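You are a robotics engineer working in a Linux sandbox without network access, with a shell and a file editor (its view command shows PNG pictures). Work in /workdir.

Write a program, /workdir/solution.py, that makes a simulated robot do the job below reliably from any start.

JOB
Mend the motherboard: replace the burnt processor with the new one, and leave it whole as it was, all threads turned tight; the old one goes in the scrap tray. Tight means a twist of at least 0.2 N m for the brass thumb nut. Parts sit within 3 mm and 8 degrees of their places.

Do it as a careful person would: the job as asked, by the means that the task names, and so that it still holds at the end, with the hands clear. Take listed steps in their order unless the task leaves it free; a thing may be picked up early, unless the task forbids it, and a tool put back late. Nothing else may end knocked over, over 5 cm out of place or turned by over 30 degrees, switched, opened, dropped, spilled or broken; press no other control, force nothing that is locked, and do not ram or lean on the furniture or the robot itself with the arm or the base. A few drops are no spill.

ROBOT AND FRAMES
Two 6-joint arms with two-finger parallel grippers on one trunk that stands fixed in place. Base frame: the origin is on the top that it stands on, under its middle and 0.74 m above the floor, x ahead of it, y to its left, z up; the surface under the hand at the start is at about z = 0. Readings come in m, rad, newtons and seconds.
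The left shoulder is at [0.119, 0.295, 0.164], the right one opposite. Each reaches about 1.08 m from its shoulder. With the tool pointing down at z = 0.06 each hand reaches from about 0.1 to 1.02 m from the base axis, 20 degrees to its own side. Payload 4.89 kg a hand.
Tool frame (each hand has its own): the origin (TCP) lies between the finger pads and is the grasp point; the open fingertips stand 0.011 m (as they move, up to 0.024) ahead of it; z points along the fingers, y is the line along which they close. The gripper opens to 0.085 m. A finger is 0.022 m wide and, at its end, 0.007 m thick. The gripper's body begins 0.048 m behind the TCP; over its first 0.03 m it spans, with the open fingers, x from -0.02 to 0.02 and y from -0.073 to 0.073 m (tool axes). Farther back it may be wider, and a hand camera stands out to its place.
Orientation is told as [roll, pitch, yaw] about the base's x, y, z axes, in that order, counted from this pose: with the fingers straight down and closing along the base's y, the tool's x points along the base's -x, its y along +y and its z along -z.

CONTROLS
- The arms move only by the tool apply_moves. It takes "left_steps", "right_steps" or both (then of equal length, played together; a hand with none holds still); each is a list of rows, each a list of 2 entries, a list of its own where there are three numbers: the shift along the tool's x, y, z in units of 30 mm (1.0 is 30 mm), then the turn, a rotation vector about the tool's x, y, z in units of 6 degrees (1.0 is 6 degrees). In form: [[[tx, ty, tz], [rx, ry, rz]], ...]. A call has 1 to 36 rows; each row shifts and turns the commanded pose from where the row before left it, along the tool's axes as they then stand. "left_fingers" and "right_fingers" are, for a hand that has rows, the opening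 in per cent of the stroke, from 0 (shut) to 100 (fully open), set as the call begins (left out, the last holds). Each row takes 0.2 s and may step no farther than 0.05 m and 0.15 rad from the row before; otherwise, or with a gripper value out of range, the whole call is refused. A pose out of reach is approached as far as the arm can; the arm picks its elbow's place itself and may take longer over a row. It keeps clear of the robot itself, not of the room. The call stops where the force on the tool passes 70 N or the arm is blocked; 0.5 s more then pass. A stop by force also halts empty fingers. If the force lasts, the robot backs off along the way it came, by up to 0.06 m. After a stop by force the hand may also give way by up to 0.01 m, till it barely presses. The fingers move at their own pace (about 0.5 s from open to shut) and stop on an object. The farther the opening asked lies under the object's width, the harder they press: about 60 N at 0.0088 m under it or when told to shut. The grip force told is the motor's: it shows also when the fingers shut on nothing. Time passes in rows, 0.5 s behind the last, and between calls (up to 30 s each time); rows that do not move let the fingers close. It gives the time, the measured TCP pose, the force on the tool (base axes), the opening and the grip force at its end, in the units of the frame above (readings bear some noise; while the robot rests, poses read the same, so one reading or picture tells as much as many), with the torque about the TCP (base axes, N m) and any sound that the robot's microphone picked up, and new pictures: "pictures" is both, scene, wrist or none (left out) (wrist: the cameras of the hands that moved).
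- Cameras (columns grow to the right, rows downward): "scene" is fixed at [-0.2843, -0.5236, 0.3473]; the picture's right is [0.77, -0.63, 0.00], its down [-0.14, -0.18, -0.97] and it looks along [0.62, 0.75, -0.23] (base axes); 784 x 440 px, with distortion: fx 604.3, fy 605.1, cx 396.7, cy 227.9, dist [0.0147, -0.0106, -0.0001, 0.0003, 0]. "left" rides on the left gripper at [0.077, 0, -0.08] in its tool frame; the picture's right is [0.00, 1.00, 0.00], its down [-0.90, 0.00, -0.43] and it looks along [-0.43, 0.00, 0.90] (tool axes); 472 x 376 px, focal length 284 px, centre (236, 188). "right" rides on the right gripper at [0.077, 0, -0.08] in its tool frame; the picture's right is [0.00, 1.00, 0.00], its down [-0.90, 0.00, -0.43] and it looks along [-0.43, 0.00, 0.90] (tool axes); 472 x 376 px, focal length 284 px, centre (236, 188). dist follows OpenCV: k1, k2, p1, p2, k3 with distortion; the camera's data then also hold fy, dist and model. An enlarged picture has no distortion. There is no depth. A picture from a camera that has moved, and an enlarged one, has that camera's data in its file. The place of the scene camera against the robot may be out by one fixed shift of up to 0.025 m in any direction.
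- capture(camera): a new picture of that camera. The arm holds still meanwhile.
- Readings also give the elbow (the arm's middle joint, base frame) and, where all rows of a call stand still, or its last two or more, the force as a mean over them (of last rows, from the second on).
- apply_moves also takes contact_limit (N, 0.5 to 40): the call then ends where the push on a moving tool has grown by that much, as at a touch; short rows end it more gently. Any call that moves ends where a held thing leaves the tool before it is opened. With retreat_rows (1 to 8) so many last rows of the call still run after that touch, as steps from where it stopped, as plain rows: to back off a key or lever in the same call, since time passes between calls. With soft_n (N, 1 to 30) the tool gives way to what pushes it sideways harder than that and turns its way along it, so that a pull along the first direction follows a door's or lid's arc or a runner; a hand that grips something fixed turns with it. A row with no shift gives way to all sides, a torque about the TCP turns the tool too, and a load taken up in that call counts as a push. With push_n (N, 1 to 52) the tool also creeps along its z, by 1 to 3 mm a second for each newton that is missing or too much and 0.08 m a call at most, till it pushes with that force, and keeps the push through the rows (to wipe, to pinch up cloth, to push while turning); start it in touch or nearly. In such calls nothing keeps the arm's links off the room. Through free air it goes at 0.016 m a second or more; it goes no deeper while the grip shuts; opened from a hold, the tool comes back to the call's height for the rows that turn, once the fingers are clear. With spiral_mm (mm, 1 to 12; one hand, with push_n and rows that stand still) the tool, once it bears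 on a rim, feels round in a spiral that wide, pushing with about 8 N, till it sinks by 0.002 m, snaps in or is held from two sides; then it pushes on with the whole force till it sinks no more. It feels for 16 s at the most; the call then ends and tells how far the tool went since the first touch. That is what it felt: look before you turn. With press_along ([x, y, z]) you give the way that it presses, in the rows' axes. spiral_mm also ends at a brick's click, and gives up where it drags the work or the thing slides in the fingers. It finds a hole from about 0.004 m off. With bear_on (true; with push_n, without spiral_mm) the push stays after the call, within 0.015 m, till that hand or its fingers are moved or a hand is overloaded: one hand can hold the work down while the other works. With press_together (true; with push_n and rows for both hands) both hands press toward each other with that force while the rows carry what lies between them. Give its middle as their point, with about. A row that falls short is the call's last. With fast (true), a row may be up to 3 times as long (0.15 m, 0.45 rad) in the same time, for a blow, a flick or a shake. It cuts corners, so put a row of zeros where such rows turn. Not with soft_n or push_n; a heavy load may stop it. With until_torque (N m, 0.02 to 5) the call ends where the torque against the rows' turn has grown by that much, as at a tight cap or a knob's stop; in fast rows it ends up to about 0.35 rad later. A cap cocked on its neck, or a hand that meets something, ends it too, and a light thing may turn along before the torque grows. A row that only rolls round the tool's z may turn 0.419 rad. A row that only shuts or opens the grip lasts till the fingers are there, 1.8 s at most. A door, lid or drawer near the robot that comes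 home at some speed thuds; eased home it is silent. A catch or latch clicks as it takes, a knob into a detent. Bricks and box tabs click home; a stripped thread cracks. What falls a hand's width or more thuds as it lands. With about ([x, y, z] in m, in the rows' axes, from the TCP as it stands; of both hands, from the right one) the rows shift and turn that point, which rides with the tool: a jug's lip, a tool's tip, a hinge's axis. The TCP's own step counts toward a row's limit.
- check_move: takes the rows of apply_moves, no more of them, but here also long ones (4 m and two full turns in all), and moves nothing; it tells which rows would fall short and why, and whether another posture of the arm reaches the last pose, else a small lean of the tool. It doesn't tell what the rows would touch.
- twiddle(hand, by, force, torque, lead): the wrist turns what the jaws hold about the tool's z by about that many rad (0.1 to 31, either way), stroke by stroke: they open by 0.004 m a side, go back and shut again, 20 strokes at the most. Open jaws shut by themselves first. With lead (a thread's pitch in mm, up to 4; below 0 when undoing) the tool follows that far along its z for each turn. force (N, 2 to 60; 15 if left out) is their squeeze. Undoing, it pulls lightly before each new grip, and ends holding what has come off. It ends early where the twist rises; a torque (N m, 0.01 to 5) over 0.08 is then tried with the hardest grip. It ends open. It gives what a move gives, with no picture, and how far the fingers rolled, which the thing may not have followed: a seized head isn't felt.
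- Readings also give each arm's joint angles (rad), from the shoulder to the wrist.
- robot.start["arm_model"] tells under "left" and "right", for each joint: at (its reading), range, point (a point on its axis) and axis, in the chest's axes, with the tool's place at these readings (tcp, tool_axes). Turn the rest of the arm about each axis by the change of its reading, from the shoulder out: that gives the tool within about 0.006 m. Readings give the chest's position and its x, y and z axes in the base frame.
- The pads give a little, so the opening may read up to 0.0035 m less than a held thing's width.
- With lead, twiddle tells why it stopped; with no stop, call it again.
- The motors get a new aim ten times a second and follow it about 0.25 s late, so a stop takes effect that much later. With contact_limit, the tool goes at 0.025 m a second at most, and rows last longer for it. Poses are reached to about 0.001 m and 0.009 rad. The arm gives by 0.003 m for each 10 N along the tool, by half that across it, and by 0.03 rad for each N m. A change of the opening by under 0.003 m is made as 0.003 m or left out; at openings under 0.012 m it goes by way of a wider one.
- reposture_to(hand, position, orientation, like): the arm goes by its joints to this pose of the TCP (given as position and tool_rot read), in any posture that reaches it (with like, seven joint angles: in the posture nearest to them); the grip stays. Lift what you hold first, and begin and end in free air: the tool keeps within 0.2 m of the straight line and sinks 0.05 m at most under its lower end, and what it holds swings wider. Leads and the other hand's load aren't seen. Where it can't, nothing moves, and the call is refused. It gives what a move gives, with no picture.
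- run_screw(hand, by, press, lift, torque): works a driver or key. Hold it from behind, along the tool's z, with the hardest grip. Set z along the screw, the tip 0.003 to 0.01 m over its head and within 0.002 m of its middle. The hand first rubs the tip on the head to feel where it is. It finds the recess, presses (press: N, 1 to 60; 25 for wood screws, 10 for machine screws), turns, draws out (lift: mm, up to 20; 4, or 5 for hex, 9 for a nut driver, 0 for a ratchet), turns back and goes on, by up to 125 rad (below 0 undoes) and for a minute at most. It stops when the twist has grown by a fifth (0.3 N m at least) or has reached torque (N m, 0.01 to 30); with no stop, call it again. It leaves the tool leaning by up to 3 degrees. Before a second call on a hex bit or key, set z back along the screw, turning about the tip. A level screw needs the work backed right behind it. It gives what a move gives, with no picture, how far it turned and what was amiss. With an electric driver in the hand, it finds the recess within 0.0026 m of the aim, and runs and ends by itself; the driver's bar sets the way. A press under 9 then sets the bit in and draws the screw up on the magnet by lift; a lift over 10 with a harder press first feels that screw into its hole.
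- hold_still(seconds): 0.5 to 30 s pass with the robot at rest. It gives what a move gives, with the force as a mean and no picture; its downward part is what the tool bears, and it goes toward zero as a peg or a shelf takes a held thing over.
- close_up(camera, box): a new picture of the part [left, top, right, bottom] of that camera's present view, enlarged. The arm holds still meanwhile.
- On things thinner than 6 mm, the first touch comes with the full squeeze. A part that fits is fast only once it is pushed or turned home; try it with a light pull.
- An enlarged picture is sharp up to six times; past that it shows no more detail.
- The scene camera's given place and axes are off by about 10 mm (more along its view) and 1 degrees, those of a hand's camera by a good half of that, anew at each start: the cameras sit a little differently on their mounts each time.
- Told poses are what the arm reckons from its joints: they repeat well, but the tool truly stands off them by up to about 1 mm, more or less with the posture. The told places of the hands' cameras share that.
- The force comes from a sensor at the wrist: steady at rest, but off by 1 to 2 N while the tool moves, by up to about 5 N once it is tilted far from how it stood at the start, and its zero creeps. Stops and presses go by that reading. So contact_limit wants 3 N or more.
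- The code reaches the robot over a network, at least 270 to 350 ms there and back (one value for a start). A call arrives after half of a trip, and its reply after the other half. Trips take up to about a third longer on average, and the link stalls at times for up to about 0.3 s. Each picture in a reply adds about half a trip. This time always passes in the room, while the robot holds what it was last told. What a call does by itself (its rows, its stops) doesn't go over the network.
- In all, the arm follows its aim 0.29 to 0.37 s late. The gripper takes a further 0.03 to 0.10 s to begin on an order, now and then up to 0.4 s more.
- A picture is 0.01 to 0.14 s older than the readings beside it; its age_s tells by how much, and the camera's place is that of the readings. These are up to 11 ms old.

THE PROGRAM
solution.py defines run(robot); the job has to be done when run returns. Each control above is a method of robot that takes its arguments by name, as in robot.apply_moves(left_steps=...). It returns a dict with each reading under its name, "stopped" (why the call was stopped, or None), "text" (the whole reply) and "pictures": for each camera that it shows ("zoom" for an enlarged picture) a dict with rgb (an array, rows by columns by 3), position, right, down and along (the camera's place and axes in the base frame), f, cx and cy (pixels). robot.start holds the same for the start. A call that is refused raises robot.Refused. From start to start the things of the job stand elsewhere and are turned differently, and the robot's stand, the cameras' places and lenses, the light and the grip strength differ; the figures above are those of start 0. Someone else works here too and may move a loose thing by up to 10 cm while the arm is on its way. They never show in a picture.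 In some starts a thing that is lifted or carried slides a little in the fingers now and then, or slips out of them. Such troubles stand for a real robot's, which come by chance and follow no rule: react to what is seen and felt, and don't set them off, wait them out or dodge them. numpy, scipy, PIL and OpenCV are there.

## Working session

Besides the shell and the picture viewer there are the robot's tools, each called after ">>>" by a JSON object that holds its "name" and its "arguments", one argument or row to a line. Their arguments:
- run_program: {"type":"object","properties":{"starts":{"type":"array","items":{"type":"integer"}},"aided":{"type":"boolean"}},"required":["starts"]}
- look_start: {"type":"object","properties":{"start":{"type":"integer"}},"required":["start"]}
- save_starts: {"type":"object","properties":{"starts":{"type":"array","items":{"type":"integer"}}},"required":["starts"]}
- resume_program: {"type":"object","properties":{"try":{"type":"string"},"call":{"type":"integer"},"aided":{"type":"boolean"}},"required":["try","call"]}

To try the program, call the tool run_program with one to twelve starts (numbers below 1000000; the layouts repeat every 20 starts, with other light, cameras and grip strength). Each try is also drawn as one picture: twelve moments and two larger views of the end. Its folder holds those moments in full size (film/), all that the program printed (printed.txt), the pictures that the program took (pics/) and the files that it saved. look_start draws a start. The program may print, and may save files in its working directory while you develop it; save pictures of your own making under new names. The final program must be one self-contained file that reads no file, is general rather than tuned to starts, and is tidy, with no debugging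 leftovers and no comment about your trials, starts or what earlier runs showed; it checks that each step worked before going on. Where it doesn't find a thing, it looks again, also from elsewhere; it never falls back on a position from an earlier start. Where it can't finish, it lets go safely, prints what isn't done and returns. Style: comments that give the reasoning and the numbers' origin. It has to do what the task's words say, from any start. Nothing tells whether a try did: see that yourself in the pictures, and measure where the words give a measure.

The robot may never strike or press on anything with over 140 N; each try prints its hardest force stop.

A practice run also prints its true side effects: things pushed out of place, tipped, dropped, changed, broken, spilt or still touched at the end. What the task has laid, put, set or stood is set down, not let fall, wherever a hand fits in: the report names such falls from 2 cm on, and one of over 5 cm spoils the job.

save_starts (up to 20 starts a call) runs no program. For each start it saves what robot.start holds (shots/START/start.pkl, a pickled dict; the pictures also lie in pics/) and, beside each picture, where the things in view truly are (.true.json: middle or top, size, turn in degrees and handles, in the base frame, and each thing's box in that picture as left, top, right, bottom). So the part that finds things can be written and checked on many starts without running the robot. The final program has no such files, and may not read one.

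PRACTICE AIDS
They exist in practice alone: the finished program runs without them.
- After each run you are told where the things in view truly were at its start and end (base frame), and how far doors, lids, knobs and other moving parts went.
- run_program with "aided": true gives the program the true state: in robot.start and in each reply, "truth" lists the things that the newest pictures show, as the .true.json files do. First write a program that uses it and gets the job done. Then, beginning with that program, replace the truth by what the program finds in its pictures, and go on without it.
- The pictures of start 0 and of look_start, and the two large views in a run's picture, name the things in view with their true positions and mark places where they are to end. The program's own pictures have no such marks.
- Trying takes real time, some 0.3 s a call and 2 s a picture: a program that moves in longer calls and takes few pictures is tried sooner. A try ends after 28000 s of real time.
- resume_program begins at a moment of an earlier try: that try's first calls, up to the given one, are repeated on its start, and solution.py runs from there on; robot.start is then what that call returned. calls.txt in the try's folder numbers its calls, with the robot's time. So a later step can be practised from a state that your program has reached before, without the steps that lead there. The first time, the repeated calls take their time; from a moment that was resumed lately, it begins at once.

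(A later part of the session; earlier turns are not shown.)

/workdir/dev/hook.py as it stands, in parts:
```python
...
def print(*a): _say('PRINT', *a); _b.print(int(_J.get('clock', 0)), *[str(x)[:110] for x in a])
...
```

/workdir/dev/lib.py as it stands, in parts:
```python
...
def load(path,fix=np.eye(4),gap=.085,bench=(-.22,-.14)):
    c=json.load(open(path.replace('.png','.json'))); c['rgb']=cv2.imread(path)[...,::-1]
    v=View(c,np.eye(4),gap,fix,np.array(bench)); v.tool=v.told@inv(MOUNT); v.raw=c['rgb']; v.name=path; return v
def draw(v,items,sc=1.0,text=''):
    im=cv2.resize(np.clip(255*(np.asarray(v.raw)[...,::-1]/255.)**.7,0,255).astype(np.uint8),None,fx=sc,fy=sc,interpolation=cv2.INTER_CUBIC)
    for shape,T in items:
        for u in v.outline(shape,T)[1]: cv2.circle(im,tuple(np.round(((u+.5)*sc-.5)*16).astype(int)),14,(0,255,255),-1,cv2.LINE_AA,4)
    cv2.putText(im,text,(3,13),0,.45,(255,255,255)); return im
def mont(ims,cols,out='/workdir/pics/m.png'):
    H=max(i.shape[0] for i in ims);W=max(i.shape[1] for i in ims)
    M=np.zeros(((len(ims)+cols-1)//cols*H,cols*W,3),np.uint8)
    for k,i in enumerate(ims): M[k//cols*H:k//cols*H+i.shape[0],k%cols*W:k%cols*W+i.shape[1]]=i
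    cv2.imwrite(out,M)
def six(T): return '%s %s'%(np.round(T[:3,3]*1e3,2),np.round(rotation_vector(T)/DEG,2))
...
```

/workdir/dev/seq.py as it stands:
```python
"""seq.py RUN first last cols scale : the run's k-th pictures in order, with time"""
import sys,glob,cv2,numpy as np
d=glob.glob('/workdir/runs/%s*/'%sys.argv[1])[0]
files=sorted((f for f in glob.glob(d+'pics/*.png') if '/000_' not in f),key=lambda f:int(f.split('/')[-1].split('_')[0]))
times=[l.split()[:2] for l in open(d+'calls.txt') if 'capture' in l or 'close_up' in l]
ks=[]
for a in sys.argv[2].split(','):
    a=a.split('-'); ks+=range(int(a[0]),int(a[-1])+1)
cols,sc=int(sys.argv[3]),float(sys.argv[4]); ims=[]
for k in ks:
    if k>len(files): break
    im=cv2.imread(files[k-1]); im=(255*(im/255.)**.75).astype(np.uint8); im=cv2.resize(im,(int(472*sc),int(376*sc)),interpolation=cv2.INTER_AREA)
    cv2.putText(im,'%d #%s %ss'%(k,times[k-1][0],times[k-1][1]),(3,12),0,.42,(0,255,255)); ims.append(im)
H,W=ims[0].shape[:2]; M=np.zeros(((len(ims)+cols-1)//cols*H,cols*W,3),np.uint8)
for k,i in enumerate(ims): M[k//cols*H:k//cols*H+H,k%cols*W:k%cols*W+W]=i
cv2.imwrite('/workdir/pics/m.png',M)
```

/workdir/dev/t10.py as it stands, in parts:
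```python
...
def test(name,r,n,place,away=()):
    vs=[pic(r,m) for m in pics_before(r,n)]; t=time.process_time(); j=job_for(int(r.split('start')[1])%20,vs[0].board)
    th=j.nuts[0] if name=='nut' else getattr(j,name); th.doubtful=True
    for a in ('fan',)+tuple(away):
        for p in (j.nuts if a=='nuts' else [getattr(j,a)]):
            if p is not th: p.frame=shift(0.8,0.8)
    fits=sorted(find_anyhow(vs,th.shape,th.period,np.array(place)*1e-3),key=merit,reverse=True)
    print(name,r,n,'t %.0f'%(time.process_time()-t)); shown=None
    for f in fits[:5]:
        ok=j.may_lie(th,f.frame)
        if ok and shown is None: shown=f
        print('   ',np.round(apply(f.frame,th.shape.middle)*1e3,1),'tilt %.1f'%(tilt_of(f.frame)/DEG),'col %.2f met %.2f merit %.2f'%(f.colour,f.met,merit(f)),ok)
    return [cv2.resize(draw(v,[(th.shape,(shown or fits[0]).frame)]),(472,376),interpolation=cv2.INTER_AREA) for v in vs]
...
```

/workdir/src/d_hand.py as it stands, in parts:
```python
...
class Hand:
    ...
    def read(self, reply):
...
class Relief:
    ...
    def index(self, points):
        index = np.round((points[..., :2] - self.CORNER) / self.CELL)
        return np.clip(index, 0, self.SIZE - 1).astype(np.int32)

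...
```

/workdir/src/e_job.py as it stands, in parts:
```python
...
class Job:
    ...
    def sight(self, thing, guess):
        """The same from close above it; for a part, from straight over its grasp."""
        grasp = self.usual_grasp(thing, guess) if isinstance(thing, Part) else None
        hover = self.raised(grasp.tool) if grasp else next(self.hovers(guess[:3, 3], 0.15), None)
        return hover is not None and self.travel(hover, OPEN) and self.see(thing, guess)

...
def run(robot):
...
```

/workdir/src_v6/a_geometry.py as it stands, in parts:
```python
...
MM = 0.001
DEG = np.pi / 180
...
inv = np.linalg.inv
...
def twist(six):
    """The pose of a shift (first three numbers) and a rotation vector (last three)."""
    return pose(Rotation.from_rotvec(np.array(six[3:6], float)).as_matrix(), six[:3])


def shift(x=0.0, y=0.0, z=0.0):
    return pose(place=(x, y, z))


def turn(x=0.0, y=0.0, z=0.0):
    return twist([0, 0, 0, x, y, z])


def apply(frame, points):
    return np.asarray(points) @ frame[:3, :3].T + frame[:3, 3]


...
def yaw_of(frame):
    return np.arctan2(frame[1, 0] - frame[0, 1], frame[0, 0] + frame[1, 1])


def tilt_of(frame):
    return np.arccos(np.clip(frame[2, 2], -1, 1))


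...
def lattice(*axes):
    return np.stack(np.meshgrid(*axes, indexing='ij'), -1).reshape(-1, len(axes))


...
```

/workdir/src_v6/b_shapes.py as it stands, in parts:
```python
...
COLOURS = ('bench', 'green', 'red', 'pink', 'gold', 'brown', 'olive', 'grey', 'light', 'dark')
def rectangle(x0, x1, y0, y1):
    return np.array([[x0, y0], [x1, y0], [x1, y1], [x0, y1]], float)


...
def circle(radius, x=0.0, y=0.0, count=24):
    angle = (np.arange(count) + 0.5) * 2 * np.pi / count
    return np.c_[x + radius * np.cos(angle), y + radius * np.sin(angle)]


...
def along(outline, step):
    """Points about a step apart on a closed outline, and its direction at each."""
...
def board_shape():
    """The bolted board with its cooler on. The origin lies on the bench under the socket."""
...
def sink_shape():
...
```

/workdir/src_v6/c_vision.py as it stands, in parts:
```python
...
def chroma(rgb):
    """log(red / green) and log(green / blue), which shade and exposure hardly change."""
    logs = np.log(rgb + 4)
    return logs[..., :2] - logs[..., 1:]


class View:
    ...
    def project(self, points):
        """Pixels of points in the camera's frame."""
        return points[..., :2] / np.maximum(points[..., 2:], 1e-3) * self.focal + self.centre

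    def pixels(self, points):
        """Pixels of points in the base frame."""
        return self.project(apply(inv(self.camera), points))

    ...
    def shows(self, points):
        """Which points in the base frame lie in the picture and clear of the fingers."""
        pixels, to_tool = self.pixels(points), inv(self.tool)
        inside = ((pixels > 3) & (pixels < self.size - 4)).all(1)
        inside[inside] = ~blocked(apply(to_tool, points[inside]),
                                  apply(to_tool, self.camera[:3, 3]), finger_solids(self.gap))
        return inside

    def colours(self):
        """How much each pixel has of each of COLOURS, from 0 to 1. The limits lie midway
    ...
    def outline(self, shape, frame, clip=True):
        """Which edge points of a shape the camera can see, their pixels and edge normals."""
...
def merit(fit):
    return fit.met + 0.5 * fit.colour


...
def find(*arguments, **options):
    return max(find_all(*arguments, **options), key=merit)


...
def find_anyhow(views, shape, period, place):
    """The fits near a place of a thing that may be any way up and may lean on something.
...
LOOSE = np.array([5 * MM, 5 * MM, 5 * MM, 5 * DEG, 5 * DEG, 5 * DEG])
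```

View /workdir/pics/m.png

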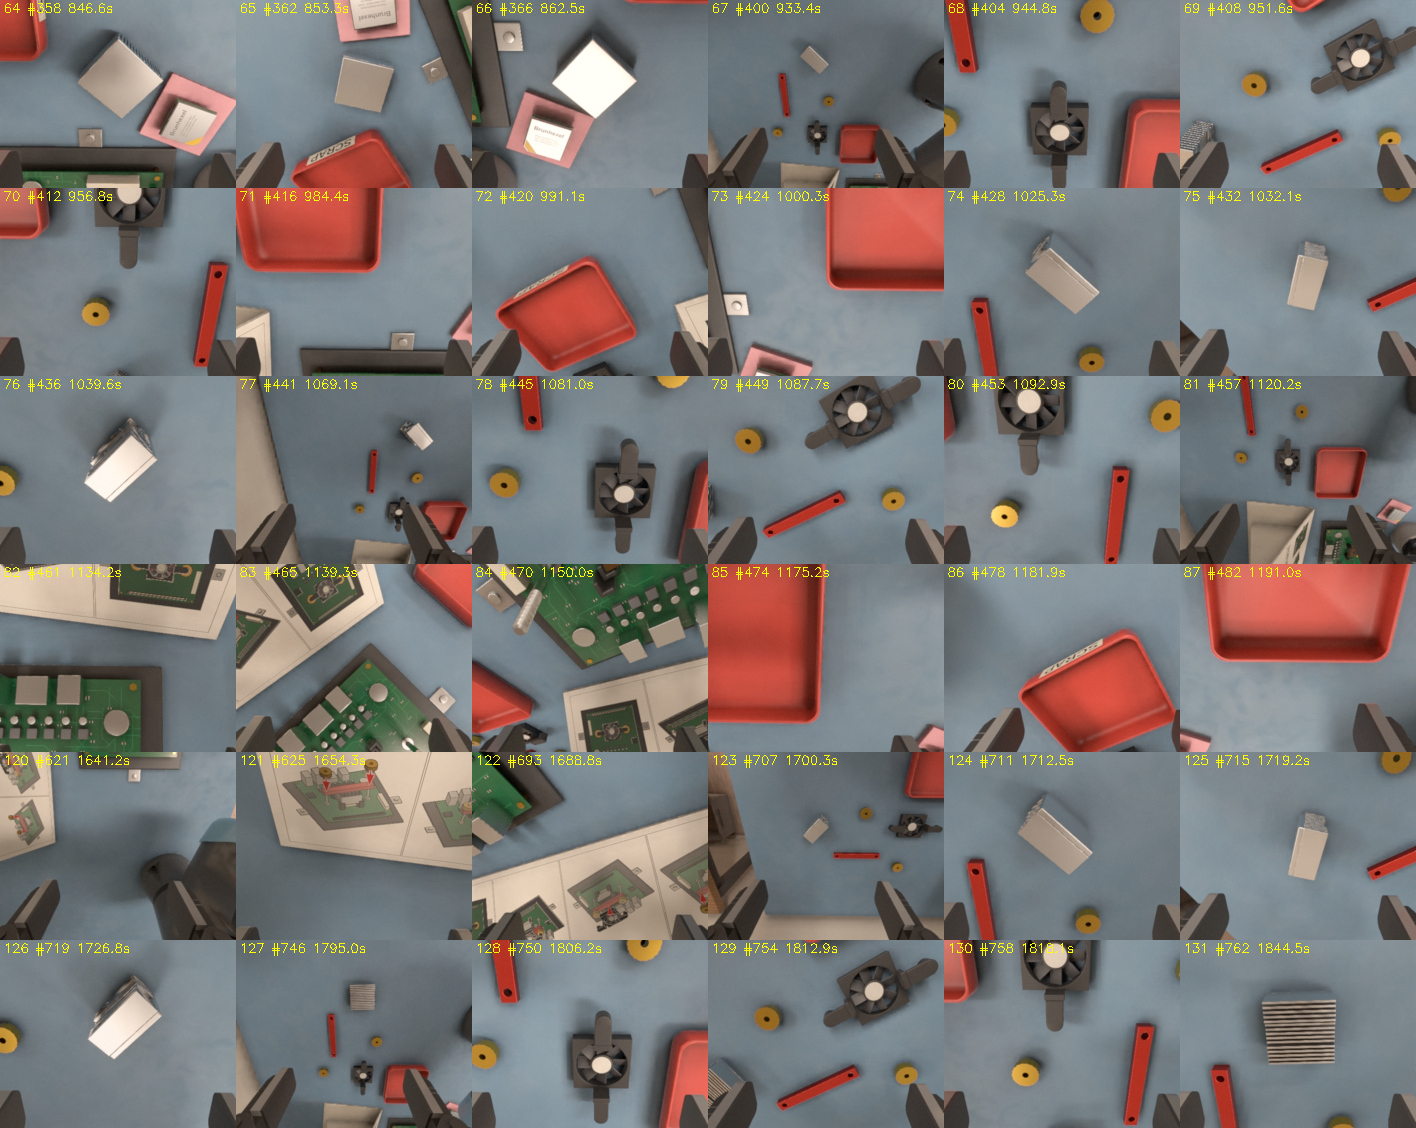

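```bash
cd /workdir; python3 dev/seq.py 029_start101 131-142 4 0.75; python3 - <<'E'
import glob,numpy as np
seen={}
for f in sorted(glob.glob('/workdir/runs/*/cal.npz')):
    d=np.load(f); seen[f.split('start')[1].split('/')[0]]=d['c']
print({k:tuple(np.round(v,2).tolist()) for k,v in seen.items()})
E
```

```text
{'4': (-0.20999999344348907, -0.14000000059604645), '0': (-0.20999999344348907, -0.14000000059604645), '1': (-0.2199999988079071, -0.1899999976158142), '2': (-0.25, -0.15000000596046448), '3': (-0.2199999988079071, -0.10999999940395355), '5': (-0.25999999046325684, -0.17000000178813934), '6': (-0.25, -0.1599999964237213), '7': (-0.2199999988079071, -0.12999999523162842), '8': (-0.17000000178813934, -0.10000000149011612), '10': (-0.25999999046325684, -0.17000000178813934), '9': (-0.2199999988079071, -0.09000000357627869), '11': (-0.1899999976158142, -0.12999999523162842), '12': (-0.2199999988079071, -0.10000000149011612), '13': (-0.20999999344348907, -0.15000000596046448), '14': (-0.3100000023841858, -0.20999999344348907), '15': (-0.23000000417232513, -0.11999999731779099), '16': (-0.23000000417232513, -0.15000000596046448), '17': (-0.20000000298023224, -0.10000000149011612), '18': (-0.2199999988079071, -0.10000000149011612), '19': (-0.20999999344348907, -0.10999999940395355), '21': (-0.1899999976158142, -0.12999999523162842), '22': (-0.20999999344348907, -0.12999999523162842), '35': (-0.18000000715255737, -0.11999999731779099), '36': (-0.20999999344348907, -0.15000000596046448), '37': (-0.2199999988079071, -0.11999999731779099), '42': (-0.20999999344348907, -0.17000000178813934), '46': (-0.2199999988079071, -0.12999999523162842), '40': (-0.23000000417232513, -0.17000000178813934), '43': (-0.23999999463558197, -0.12999999523162842), '49': (-0.17000000178813934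, -0.15000000596046448), '55': (-0.23000000417232513, -0.15000000596046448), '57': (-0.20999999344348907, -0.1599999964237213)}
```

View /workdir/pics/m.png

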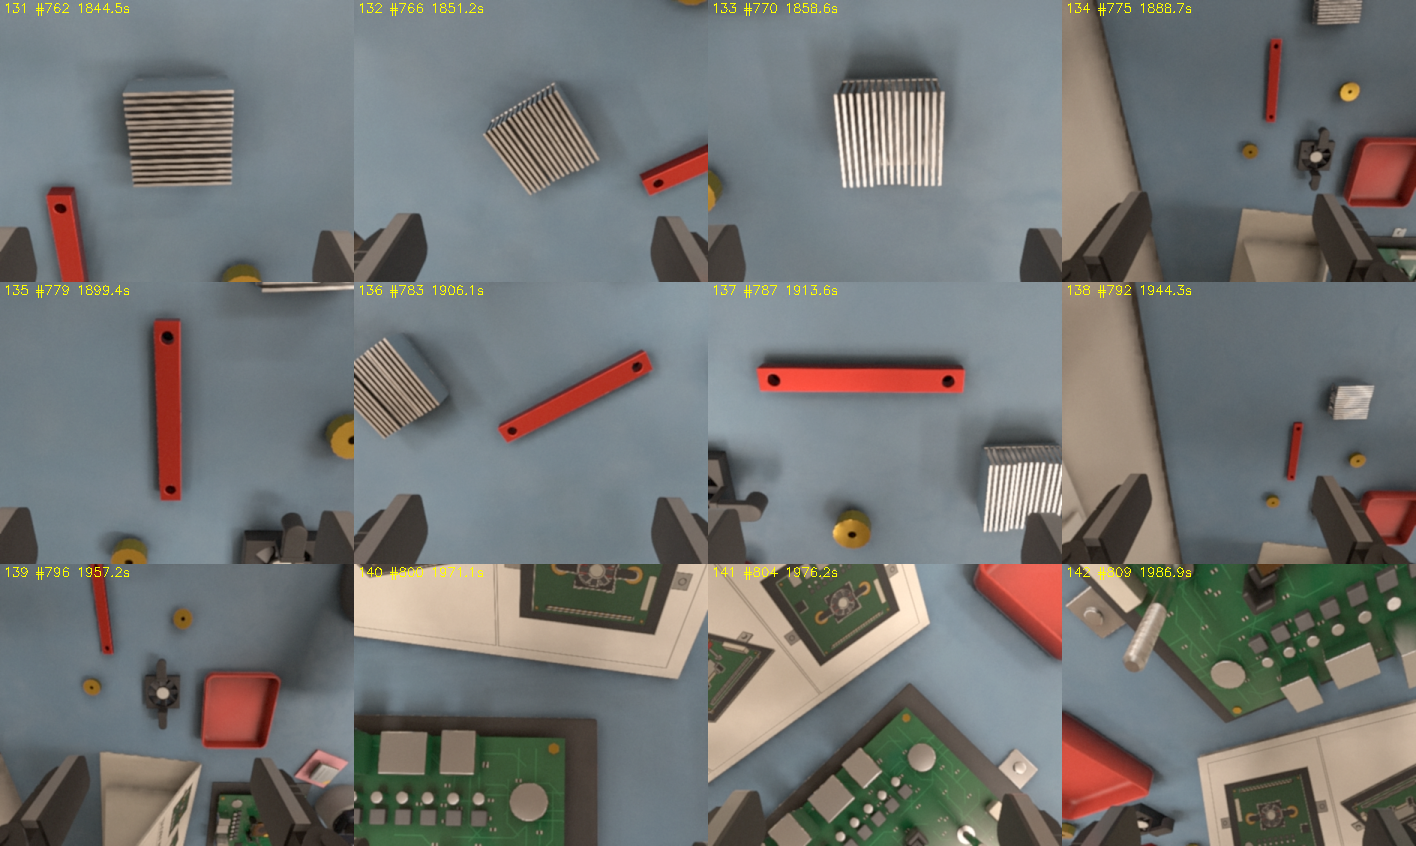

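```bash
cd /workdir; cat > dev/recal.py <<'E'
"""calibration of a run without a log; kth(run,k) gives its k-th picture"""
exec(open('/workdir/dev/t10.py').read().split("if __name__")[0])
import os
def files_of(run):
    d=glob.glob('/workdir/runs/%s*/'%run)[0]
    return d,sorted((f for f in glob.glob(d+'pics/*.png') if '/000_' not in f),key=lambda f:int(f.split('/')[-1].split('_')[0]))
def recal(run):
    d,files=files_of(run)
    if os.path.exists(d+'cal.npz'): return np.load(d+'cal.npz')
    wide=[]
    for f in files:
        if 'zoom' in f: break
        wide.append(load(f))
    samples=np.concatenate([chroma(v.rgb[:250:4,::4]).reshape(-1,2) for v in wide[:3]]); mode=np.median(samples,axis=0)
    for _ in range(5): mode=samples[np.linalg.norm(samples-mode,axis=1)<0.12].mean(0)
    for v in wide: v.bench_chroma=mode
    k=int(run.split('start')[1])%20; shape=board_shape()
    t=[t for t in json.load(open(glob.glob('/workdir/shots/%d/pics/*scene.true.json'%k)[0]))if 'fan' in t['name']] if 0 else None
    best=max((find([wide[-1]],shape,shift(.165,by),(0.03,0.03,0.021),(0,0,4*DEG),3*MM,LOOSE,count=2) for by in (-.05,.05,.1,.15)),key=merit)
    rough=shift(*best.frame[:2,3])@turn(z=yaw_of(best.frame)); sight=[]
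    for v in wide[3:]:
        fit=find([v],shape,rough,(0.03,0.03,0.021),(0,0,4*DEG),3*MM,LOOSE,count=2)
        if fit.met>.55:
            seen,px,_=v.outline(shape,fit.frame); sight.append((v,shape.points[seen][::3],px[::3]))
    spread=np.array([8*MM]*3+[0.6*DEG]*3+[0.03,0.03,5*DEG])
    def unk(x):
        x=x*spread; return twist(x[:6]),shift(*rough[:2,3]+x[6:8])@turn(z=yaw_of(rough)+x[8])
    def mis(x):
        e,f=unk(x); return np.concatenate([x]+[(v.project(apply(inv(v.told@e)@f,p))-px).ravel()/1.5 for v,p,px in sight])
    s=np.zeros(9)
    for loss in ('soft_l1','cauchy'): s=optimize.least_squares(mis,s,loss=loss).x
    e,b=unk(s); np.savez(d+'cal.npz',e=e,b=b,c=mode); return np.load(d+'cal.npz')
def kth(run,k,gap=.085):
    cal=recal(run); v=load(files_of(run)[1][k-1],cal['e'],gap,cal['c']); v.board=cal['b']; return v
E
cat > dev/t21.py <<'E'
exec(open('/workdir/dev/recal.py').read())
r='029_start101'; cal=recal(r); print(cal['c'],six(cal['b']),six(cal['e']))
sh=sink_shape(); ims=[]
for ks,place in (((51,52,53),(140,-130,0)),((64,65,66),(140,-130,0)),((74,75,76),(400,-470,0)),((131,132,133),(400,-470,0))):
    vs=[kth(r,k) for k in ks]
    # where the views look
    p=vs[0].tool[:3,3].copy(); p[2]=0; print('place',p)
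    fits=sorted(find_anyhow(vs,sh,np.pi,p),key=merit,reverse=True)
    for f in fits[:4]: print('   ',np.round(apply(f.frame,sh.middle)*1e3,1),'tilt %.1f'%(tilt_of(f.frame)/DEG),'col %.2f met %.2f merit %.2f'%(f.colour,f.met,merit(f)))
    ims+=[draw(v,[(sh,fits[0].frame)],.75) for v in vs]
    c=vs[0].colours()
    ims.append(cv2.resize((np.dstack([c[...,COLOURS.index(n)] for n in ('bench','grey','light')])*255).astype(np.uint8),None,fx=.75,fy=.75))
mont(ims,4)
E
python3 dev/t21.py
```

```text
[-0.1154 -0.0622] [164.57  50.47   0.  ] [0.   0.   0.04] [ 3.56 -2.43  3.18] [ 0.14 -0.14 -0.69]
place [ 0.1253 -0.1316  0.    ]
    [ 134.3 -138.3   12.3] tilt 180.0 col 0.36 met 0.78 merit 0.95
    [ 134.3 -138.3   12.3] tilt 180.0 col 0.36 met 0.77 merit 0.95
    [ 134.3 -138.3   12.3] tilt 180.0 col 0.36 met 0.77 merit 0.95
    [ 131.8 -136.6   23.4] tilt 132.3 col 0.56 met 0.49 merit 0.77
place [ 0.1348 -0.1384  0.    ]
    [ 134.1 -138.2   12.4] tilt 180.0 col 0.36 met 0.78 merit 0.96
    [ 134.1 -138.2   12.4] tilt 180.0 col 0.36 met 0.78 merit 0.96
    [ 131.8 -136.5   23.3] tilt 151.0 col 0.59 met 0.49 merit 0.78
    [ 131.8 -136.5   23.3] tilt 151.0 col 0.59 met 0.49 merit 0.78
place [ 0.3719 -0.4689  0.    ]
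    [ 369.7 -469.1   24.3] tilt 89.9 col 0.35 met 0.63 merit 0.81
    [ 369.4 -469.    25.1] tilt 90.0 col 0.35 met 0.63 merit 0.80
    [ 369.7 -469.2   25.3] tilt 90.1 col 0.35 met 0.56 merit 0.74
    [ 369.8 -469.1   24.9] tilt 89.9 col 0.35 met 0.47 merit 0.64
place [ 0.3805 -0.4701  0.    ]
    [ 380.  -471.2   13.5] tilt 0.0 col 0.35 met 0.88 merit 1.06
    [ 380.  -471.2   13.5] tilt 0.0 col 0.35 met 0.88 merit 1.06
    [ 379.7 -464.3   13.6] tilt 0.0 col 0.28 met 0.70 merit 0.84
    [ 379.7 -464.3   13.5] tilt 0.0 col 0.28 met 0.70 merit 0.84
```

View /workdir/pics/m.png

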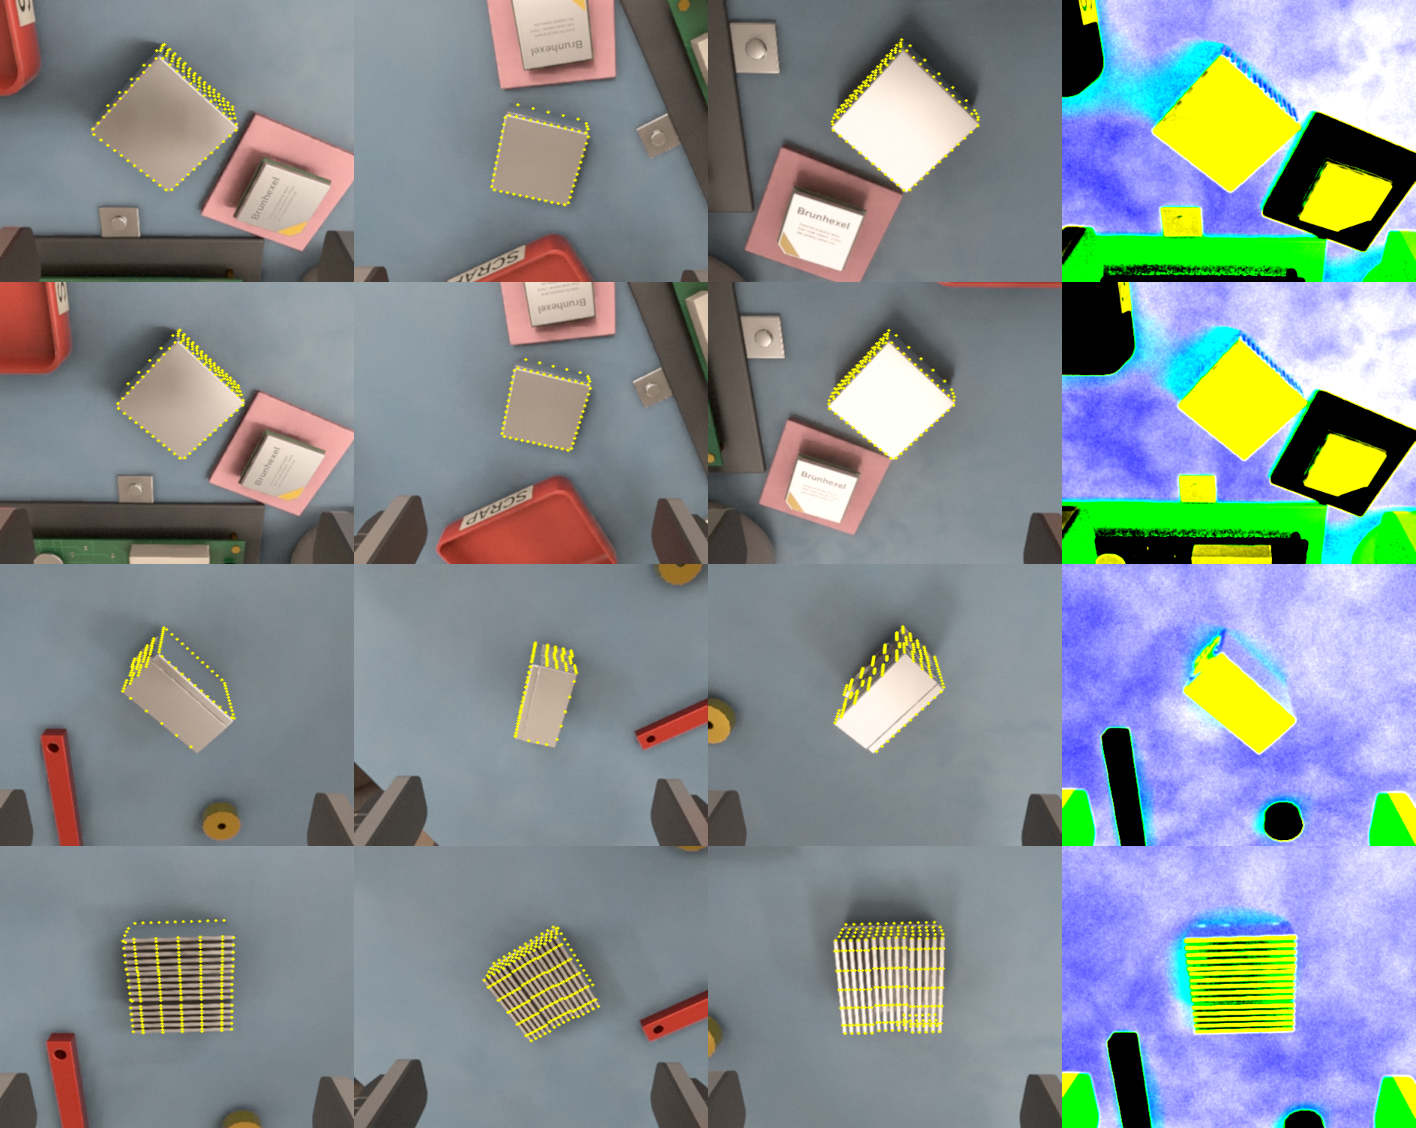

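>>> {"name": "save_starts", "arguments": {
  "starts": [200,201,202,203,204,205,206,207,208,209,210,211,212,213,214,215,216,217,218,219]
}}

```text
shots/200: start.pkl, pics/000_scene.true.json, pics/000_right.true.json, pics/000_left.true.json
shots/201: start.pkl, pics/000_scene.true.json, pics/000_right.true.json, pics/000_left.true.json
shots/202: start.pkl, pics/000_scene.true.json, pics/000_right.true.json, pics/000_left.true.json
shots/203: start.pkl, pics/000_scene.true.json, pics/000_right.true.json, pics/000_left.true.json
shots/204: start.pkl, pics/000_scene.true.json, pics/000_right.true.json, pics/000_left.true.json
shots/205: start.pkl, pics/000_scene.true.json, pics/000_right.true.json, pics/000_left.true.json
shots/206: start.pkl, pics/000_scene.true.json, pics/000_right.true.json, pics/000_left.true.json
shots/207: start.pkl, pics/000_scene.true.json, pics/000_right.true.json, pics/000_left.true.json
shots/208: start.pkl, pics/000_scene.true.json, pics/000_right.true.json, pics/000_left.true.json
shots/209: start.pkl, pics/000_scene.true.json, pics/000_right.true.json, pics/000_left.true.json
shots/210: start.pkl, pics/000_scene.true.json, pics/000_right.true.json, pics/000_left.true.json
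shots/211: start.pkl, pics/000_scene.true.json, pics/000_right.true.json, pics/000_left.true.json
shots/212: start.pkl, pics/000_scene.true.json, pics/000_right.true.json, pics/000_left.true.json
shots/213: start.pkl, pics/000_scene.true.json, pics/000_right.true.json, pics/000_left.true.json
shots/214: start.pkl, pics/000_scene.true.json, pics/000_right.true.json, pics/000_left.true.json
shots/215: start.pkl, pics/000_scene.true.json, pics/000_right.true.json, pics/000_left.true.json
shots/216: start.pkl, pics/000_scene.true.json, pics/000_right.true.json, pics/000_left.true.json
shots/217: start.pkl, pics/000_scene.true.json, pics/000_right.true.json, pics/000_left.true.json
shots/218: start.pkl, pics/000_scene.true.json, pics/000_right.true.json, pics/000_left.true.json
shots/219: start.pkl, pics/000_scene.true.json, pics/000_right.true.json, pics/000_left.true.json
```

>>> {"name": "save_starts", "arguments": {
  "starts": [220,221,222,223,224,225,226,227,228,229,230,231,232,233,234,235,236,237,238,239]
}}

```text
shots/220: start.pkl, pics/000_scene.true.json, pics/000_right.true.json, pics/000_left.true.json
shots/221: start.pkl, pics/000_scene.true.json, pics/000_right.true.json, pics/000_left.true.json
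shots/222: start.pkl, pics/000_scene.true.json, pics/000_right.true.json, pics/000_left.true.json
shots/223: start.pkl, pics/000_scene.true.json, pics/000_right.true.json, pics/000_left.true.json
shots/224: start.pkl, pics/000_scene.true.json, pics/000_right.true.json, pics/000_left.true.json
shots/225: start.pkl, pics/000_scene.true.json, pics/000_right.true.json, pics/000_left.true.json
shots/226: start.pkl, pics/000_scene.true.json, pics/000_right.true.json, pics/000_left.true.json
shots/227: start.pkl, pics/000_scene.true.json, pics/000_right.true.json, pics/000_left.true.json
shots/228: start.pkl, pics/000_scene.true.json, pics/000_right.true.json, pics/000_left.true.json
shots/229: start.pkl, pics/000_scene.true.json, pics/000_right.true.json, pics/000_left.true.json
shots/230: start.pkl, pics/000_scene.true.json, pics/000_right.true.json, pics/000_left.true.json
shots/231: start.pkl, pics/000_scene.true.json, pics/000_right.true.json, pics/000_left.true.json
shots/232: start.pkl, pics/000_scene.true.json, pics/000_right.true.json, pics/000_left.true.json
shots/233: start.pkl, pics/000_scene.true.json, pics/000_right.true.json, pics/000_left.true.json
shots/234: start.pkl, pics/000_scene.true.json, pics/000_right.true.json, pics/000_left.true.json
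shots/235: start.pkl, pics/000_scene.true.json, pics/000_right.true.json, pics/000_left.true.json
shots/236: start.pkl, pics/000_scene.true.json, pics/000_right.true.json, pics/000_left.true.json
shots/237: start.pkl, pics/000_scene.true.json, pics/000_right.true.json, pics/000_left.true.json
shots/238: start.pkl, pics/000_scene.true.json, pics/000_right.true.json, pics/000_left.true.json
shots/239: start.pkl, pics/000_scene.true.json, pics/000_right.true.json, pics/000_left.true.json
```

>>> {"name": "save_starts", "arguments": {
  "starts": [240,241,242,243,244,245,246,247,248,249,250,251,252,253,254,255,256,257,258,259]
}}

```text
shots/240: start.pkl, pics/000_scene.true.json, pics/000_right.true.json, pics/000_left.true.json
shots/241: start.pkl, pics/000_scene.true.json, pics/000_right.true.json, pics/000_left.true.json
shots/242: start.pkl, pics/000_scene.true.json, pics/000_right.true.json, pics/000_left.true.json
shots/243: start.pkl, pics/000_scene.true.json, pics/000_right.true.json, pics/000_left.true.json
shots/244: start.pkl, pics/000_scene.true.json, pics/000_right.true.json, pics/000_left.true.json
shots/245: start.pkl, pics/000_scene.true.json, pics/000_right.true.json, pics/000_left.true.json
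shots/246: start.pkl, pics/000_scene.true.json, pics/000_right.true.json, pics/000_left.true.json
shots/247: start.pkl, pics/000_scene.true.json, pics/000_right.true.json, pics/000_left.true.json
shots/248: start.pkl, pics/000_scene.true.json, pics/000_right.true.json, pics/000_left.true.json
shots/249: start.pkl, pics/000_scene.true.json, pics/000_right.true.json, pics/000_left.true.json
shots/250: start.pkl, pics/000_scene.true.json, pics/000_right.true.json, pics/000_left.true.json
shots/251: start.pkl, pics/000_scene.true.json, pics/000_right.true.json, pics/000_left.true.json
shots/252: start.pkl, pics/000_scene.true.json, pics/000_right.true.json, pics/000_left.true.json
shots/253: start.pkl, pics/000_scene.true.json, pics/000_right.true.json, pics/000_left.true.json
shots/254: start.pkl, pics/000_scene.true.json, pics/000_right.true.json, pics/000_left.true.json
shots/255: start.pkl, pics/000_scene.true.json, pics/000_right.true.json, pics/000_left.true.json
shots/256: start.pkl, pics/000_scene.true.json, pics/000_right.true.json, pics/000_left.true.json
shots/257: start.pkl, pics/000_scene.true.json, pics/000_right.true.json, pics/000_left.true.json
shots/258: start.pkl, pics/000_scene.true.json, pics/000_right.true.json, pics/000_left.true.json
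shots/259: start.pkl, pics/000_scene.true.json, pics/000_right.true.json, pics/000_left.true.json
```

>>> {"name": "save_starts", "arguments": {
  "starts": [260,261,262,263,264,265,266,267,268,269,270,271,272,273,274,275,276,277,278,279]
}}

```text
shots/260: start.pkl, pics/000_scene.true.json, pics/000_right.true.json, pics/000_left.true.json
shots/261: start.pkl, pics/000_scene.true.json, pics/000_right.true.json, pics/000_left.true.json
shots/262: start.pkl, pics/000_scene.true.json, pics/000_right.true.json, pics/000_left.true.json
shots/263: start.pkl, pics/000_scene.true.json, pics/000_right.true.json, pics/000_left.true.json
shots/264: start.pkl, pics/000_scene.true.json, pics/000_right.true.json, pics/000_left.true.json
shots/265: start.pkl, pics/000_scene.true.json, pics/000_right.true.json, pics/000_left.true.json
shots/266: start.pkl, pics/000_scene.true.json, pics/000_right.true.json, pics/000_left.true.json
shots/267: start.pkl, pics/000_scene.true.json, pics/000_right.true.json, pics/000_left.true.json
shots/268: start.pkl, pics/000_scene.true.json, pics/000_right.true.json, pics/000_left.true.json
shots/269: start.pkl, pics/000_scene.true.json, pics/000_right.true.json, pics/000_left.true.json
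shots/270: start.pkl, pics/000_scene.true.json, pics/000_right.true.json, pics/000_left.true.json
shots/271: start.pkl, pics/000_scene.true.json, pics/000_right.true.json, pics/000_left.true.json
shots/272: start.pkl, pics/000_scene.true.json, pics/000_right.true.json, pics/000_left.true.json
shots/273: start.pkl, pics/000_scene.true.json, pics/000_right.true.json, pics/000_left.true.json
shots/274: start.pkl, pics/000_scene.true.json, pics/000_right.true.json, pics/000_left.true.json
shots/275: start.pkl, pics/000_scene.true.json, pics/000_right.true.json, pics/000_left.true.json
shots/276: start.pkl, pics/000_scene.true.json, pics/000_right.true.json, pics/000_left.true.json
shots/277: start.pkl, pics/000_scene.true.json, pics/000_right.true.json, pics/000_left.true.json
shots/278: start.pkl, pics/000_scene.true.json, pics/000_right.true.json, pics/000_left.true.json
shots/279: start.pkl, pics/000_scene.true.json, pics/000_right.true.json, pics/000_left.true.json
```

>>> {"name": "save_starts", "arguments": {
  "starts": [280,281,282,283,284,285,286,287,288,289,290,291,292,293,294,295,296,297,298,299]
}}

```text
shots/280: start.pkl, pics/000_scene.true.json, pics/000_right.true.json, pics/000_left.true.json
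shots/281: start.pkl, pics/000_scene.true.json, pics/000_right.true.json, pics/000_left.true.json
shots/282: start.pkl, pics/000_scene.true.json, pics/000_right.true.json, pics/000_left.true.json
shots/283: start.pkl, pics/000_scene.true.json, pics/000_right.true.json, pics/000_left.true.json
shots/284: start.pkl, pics/000_scene.true.json, pics/000_right.true.json, pics/000_left.true.json
shots/285: start.pkl, pics/000_scene.true.json, pics/000_right.true.json, pics/000_left.true.json
shots/286: start.pkl, pics/000_scene.true.json, pics/000_right.true.json, pics/000_left.true.json
shots/287: start.pkl, pics/000_scene.true.json, pics/000_right.true.json, pics/000_left.true.json
shots/288: start.pkl, pics/000_scene.true.json, pics/000_right.true.json, pics/000_left.true.json
shots/289: start.pkl, pics/000_scene.true.json, pics/000_right.true.json, pics/000_left.true.json
shots/290: start.pkl, pics/000_scene.true.json, pics/000_right.true.json, pics/000_left.true.json
shots/291: start.pkl, pics/000_scene.true.json, pics/000_right.true.json, pics/000_left.true.json
shots/292: start.pkl, pics/000_scene.true.json, pics/000_right.true.json, pics/000_left.true.json
shots/293: start.pkl, pics/000_scene.true.json, pics/000_right.true.json, pics/000_left.true.json
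shots/294: start.pkl, pics/000_scene.true.json, pics/000_right.true.json, pics/000_left.true.json
shots/295: start.pkl, pics/000_scene.true.json, pics/000_right.true.json, pics/000_left.true.json
shots/296: start.pkl, pics/000_scene.true.json, pics/000_right.true.json, pics/000_left.true.json
shots/297: start.pkl, pics/000_scene.true.json, pics/000_right.true.json, pics/000_left.true.json
shots/298: start.pkl, pics/000_scene.true.json, pics/000_right.true.json, pics/000_left.true.json
shots/299: start.pkl, pics/000_scene.true.json, pics/000_right.true.json, pics/000_left.true.json
```

```bash
cd /workdir; cat > dev/t22.py <<'E'
exec(open('/workdir/dev/recal.py').read())
rows={}
for d in sorted(glob.glob('/workdir/runs/0[12]*/')):
    r=d.split('/')[-2]; k=int(r.split('start')[1]) if 'start' in r else None
    if k is None or not (os.path.exists(d+'cal.npz') or r.startswith('029')): continue
    rows[k]=r
out=[]
for k,r in sorted(rows.items()):
    try: cal=recal(r); _,files=files_of(r)
    except Exception as e: print(r,e); continue
    wide=[]
    for f in files:
        if 'zoom' in f: break
        wide.append(load(f,cal['e'],.085,cal['c']))
    if len(wide)<8: continue
    def samp(pts,views):
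        s=[]
        for v in views:
            P=apply(cal['b'],np.array(pts)*MM); ok=v.shows(P); px=np.round(v.pixels(P[ok])).astype(int)
            s+=list(v.rgb[px[:,1],px[:,0]])
        s=np.array(s); return np.r_[np.median(chroma(s),0),np.median(s.max(1))]
    V=wide[3:]
    hub=samp(np.c_[circle(4,count=8),np.full(8,80)],V); green=samp(np.c_[lattice([-55,-38,30,85],[-62,62,75]),np.full(12,18.6)],V)
    con=samp(np.c_[lattice([-42,-24,-6],[-77]),np.full(3,30)],V); dark=samp(np.c_[lattice([-22,22],[-22,22]),np.full(4,80)],V)
    bench=samp(np.c_[along(rectangle(-110,130,-135,135),30)[0],np.zeros(34)],V)
    out.append(np.r_[k,cal['c'],bench,hub,con,green,dark])
np.set_printoptions(precision=2); o=np.array(out); o=o[np.argsort(o[:,1]+o[:,2])]
print('start mode | bench | hub | connector | green | dark')
for r in o: print('%3d'%r[0],' '.join(('%4.0f |' if abs(x)>3 else '%5.2f')%x for x in r[1:]))
for name,c in (('bench',3),('hub',6),('con',9),('green',12),('dark',15)):
    print(name,o[:,c:c+2].mean(0),o[:,c:c+2].std(0),'minus bench',(o[:,c:c+2]-o[:,1:3]).std(0))
E
python3 dev/t22.py
```

```text
start mode | bench | hub | connector | green | dark
 14 -0.31 -0.21 -0.31 -0.22  126 | -0.04 -0.00  156 | -0.02  0.03  157 | -0.46  0.25   62 | -0.06 -0.04   46 |
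103 -0.29 -0.21 -0.30 -0.22  119 | -0.04 -0.01  155 | -0.02  0.04  141 | -0.53  0.30   57 | -0.05 -0.05   41 |
 10 -0.26 -0.17 -0.25 -0.17  121 | -0.00  0.04  160 |  0.01  0.08  172 | -0.53  0.36   62 | -0.01 -0.00   41 |
  5 -0.26 -0.17 -0.27 -0.18   99 | -0.00  0.04  137 |  0.01  0.06  162 | -0.43  0.34   51 | -0.01 -0.00   35 |
  1 -0.22 -0.19 -0.23 -0.20  109 |  0.03  0.02  152 |  0.04  0.05  155 | -0.46  0.30   57 |  0.02 -0.02   38 |
100 -0.22 -0.19 -0.22 -0.19  114 |  0.03  0.01  169 |  0.05  0.05  201 | -0.41  0.29   67 |  0.03 -0.03   48 |
  6 -0.25 -0.16 -0.26 -0.17  113 | -0.00  0.04  154 |  0.02  0.08  164 | -0.50  0.34   60 | -0.01 -0.00   38 |
 40 -0.23 -0.17 -0.24 -0.17  104 |  0.01  0.03  177 |  0.03  0.06  214 | -0.46  0.32   72 |  0.01 -0.01   48 |
  2 -0.25 -0.15 -0.25 -0.15  103 |  0.02  0.06  153 |  0.03  0.09  177 | -0.43  0.34   55 |  0.01  0.02   42 |
 42 -0.21 -0.17 -0.21 -0.17  119 |  0.04  0.05  174 |  0.06  0.07  203 | -0.36  0.30   61 |  0.04  0.01   44 |
 16 -0.23 -0.15 -0.23 -0.15  130 |  0.02  0.05  204 |  0.04  0.08  224 | -0.53  0.37   84 |  0.02  0.01   52 |
 43 -0.24 -0.13 -0.25 -0.14  103 |  0.01  0.07  144 |  0.03  0.11  149 | -0.47  0.39   57 |  0.01  0.04   36 |
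 55 -0.23 -0.15 -0.23 -0.14   97 |  0.02  0.06  150 |  0.04  0.09  178 | -0.53  0.40   60 |  0.02  0.02   40 |
 57 -0.21 -0.16 -0.21 -0.15  102 |  0.04  0.05  159 |  0.05  0.08  191 | -0.49  0.35   62 |  0.04  0.01   43 |
105 -0.22 -0.15 -0.23 -0.16  127 |  0.03  0.06  172 |  0.04  0.09  207 | -0.39  0.33   66 |  0.02  0.02   46 |
 13 -0.21 -0.15 -0.21 -0.16  120 |  0.04  0.05  169 |  0.06  0.09  180 | -0.38  0.32   64 |  0.04  0.01   45 |
 15 -0.23 -0.12 -0.24 -0.12   91 |  0.02  0.08  150 |  0.03  0.11  181 | -0.51  0.45   60 |  0.01  0.05   35 |
 46 -0.22 -0.13 -0.23 -0.13   93 |  0.03  0.08  137 |  0.05  0.11  138 | -0.46  0.38   49 |  0.02  0.05   34 |
  0 -0.21 -0.14 -0.21 -0.14  110 |  0.04  0.06  182 |  0.05  0.09  219 | -0.44  0.36   72 |  0.03  0.02   49 |
  4 -0.21 -0.14 -0.21 -0.14   98 |  0.04  0.08  148 |  0.06  0.11  157 | -0.37  0.35   57 |  0.03  0.03   38 |
  7 -0.22 -0.13 -0.22 -0.13  118 |  0.04  0.08  170 |  0.05  0.11  204 | -0.39  0.37   61 |  0.04  0.04   46 |
  3 -0.22 -0.11 -0.22 -0.12   99 |  0.03  0.09  149 |  0.05  0.13  144 | -0.47  0.41   54 |  0.03  0.06   37 |
 49 -0.17 -0.15 -0.17 -0.15  106 |  0.07  0.06  184 |  0.09  0.09  211 | -0.42  0.35   64 |  0.08  0.02   44 |
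 11 -0.19 -0.13 -0.20 -0.14  119 |  0.06  0.07  173 |  0.08  0.11  170 | -0.35  0.33   63 |  0.06  0.04   43 |
 12 -0.22 -0.10 -0.21 -0.09  121 |  0.03  0.11  183 |  0.05  0.14  180 | -0.41  0.40   67 |  0.03  0.08   46 |
 21 -0.19 -0.13 -0.19 -0.13  138 |  0.06  0.07  213 |  0.08  0.11  206 | -0.32  0.33   76 |  0.06  0.04   56 |
  9 -0.22 -0.09 -0.21 -0.09   98 |  0.04  0.11  169 |  0.05  0.14  194 | -0.43  0.40   64 |  0.03  0.08   45 |
102 -0.18 -0.13 -0.17 -0.13  101 |  0.08  0.08  161 |  0.09  0.11  186 | -0.31  0.34   55 |  0.08  0.05   46 |
104 -0.19 -0.11 -0.19 -0.11  110 |  0.06  0.09  168 |  0.08  0.13  166 | -0.40  0.41   61 |  0.06  0.06   43 |
 35 -0.18 -0.12 -0.18 -0.12   97 |  0.07  0.08  162 |  0.08  0.11  186 | -0.43  0.43   60 |  0.07  0.05   43 |
 17 -0.20 -0.10 -0.20 -0.09   86 |  0.05  0.11  147 |  0.07  0.13  167 | -0.36  0.41   53 |  0.06  0.08   36 |
  8 -0.17 -0.10 -0.18 -0.11  124 |  0.08  0.10  188 |  0.10  0.14  174 | -0.41  0.41   65 |  0.08  0.07   49 |
101 -0.12 -0.06 -0.11 -0.06   98 |  0.13  0.14  167 |  0.15  0.18  166 | -0.30  0.44   57 |  0.14  0.12   46 |
bench [-0.22 -0.14] [0.04 0.03] minus bench [0. 0.]
hub [0.03 0.06] [0.03 0.03] minus bench [0. 0.]
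con [0.05 0.1 ] [0.03 0.03] minus bench [0. 0.]
green [-0.43  0.36] [0.06 0.05] minus bench [0.05 0.03]
dark [0.03 0.03] [0.04 0.04] minus bench [0.   0.01]
```

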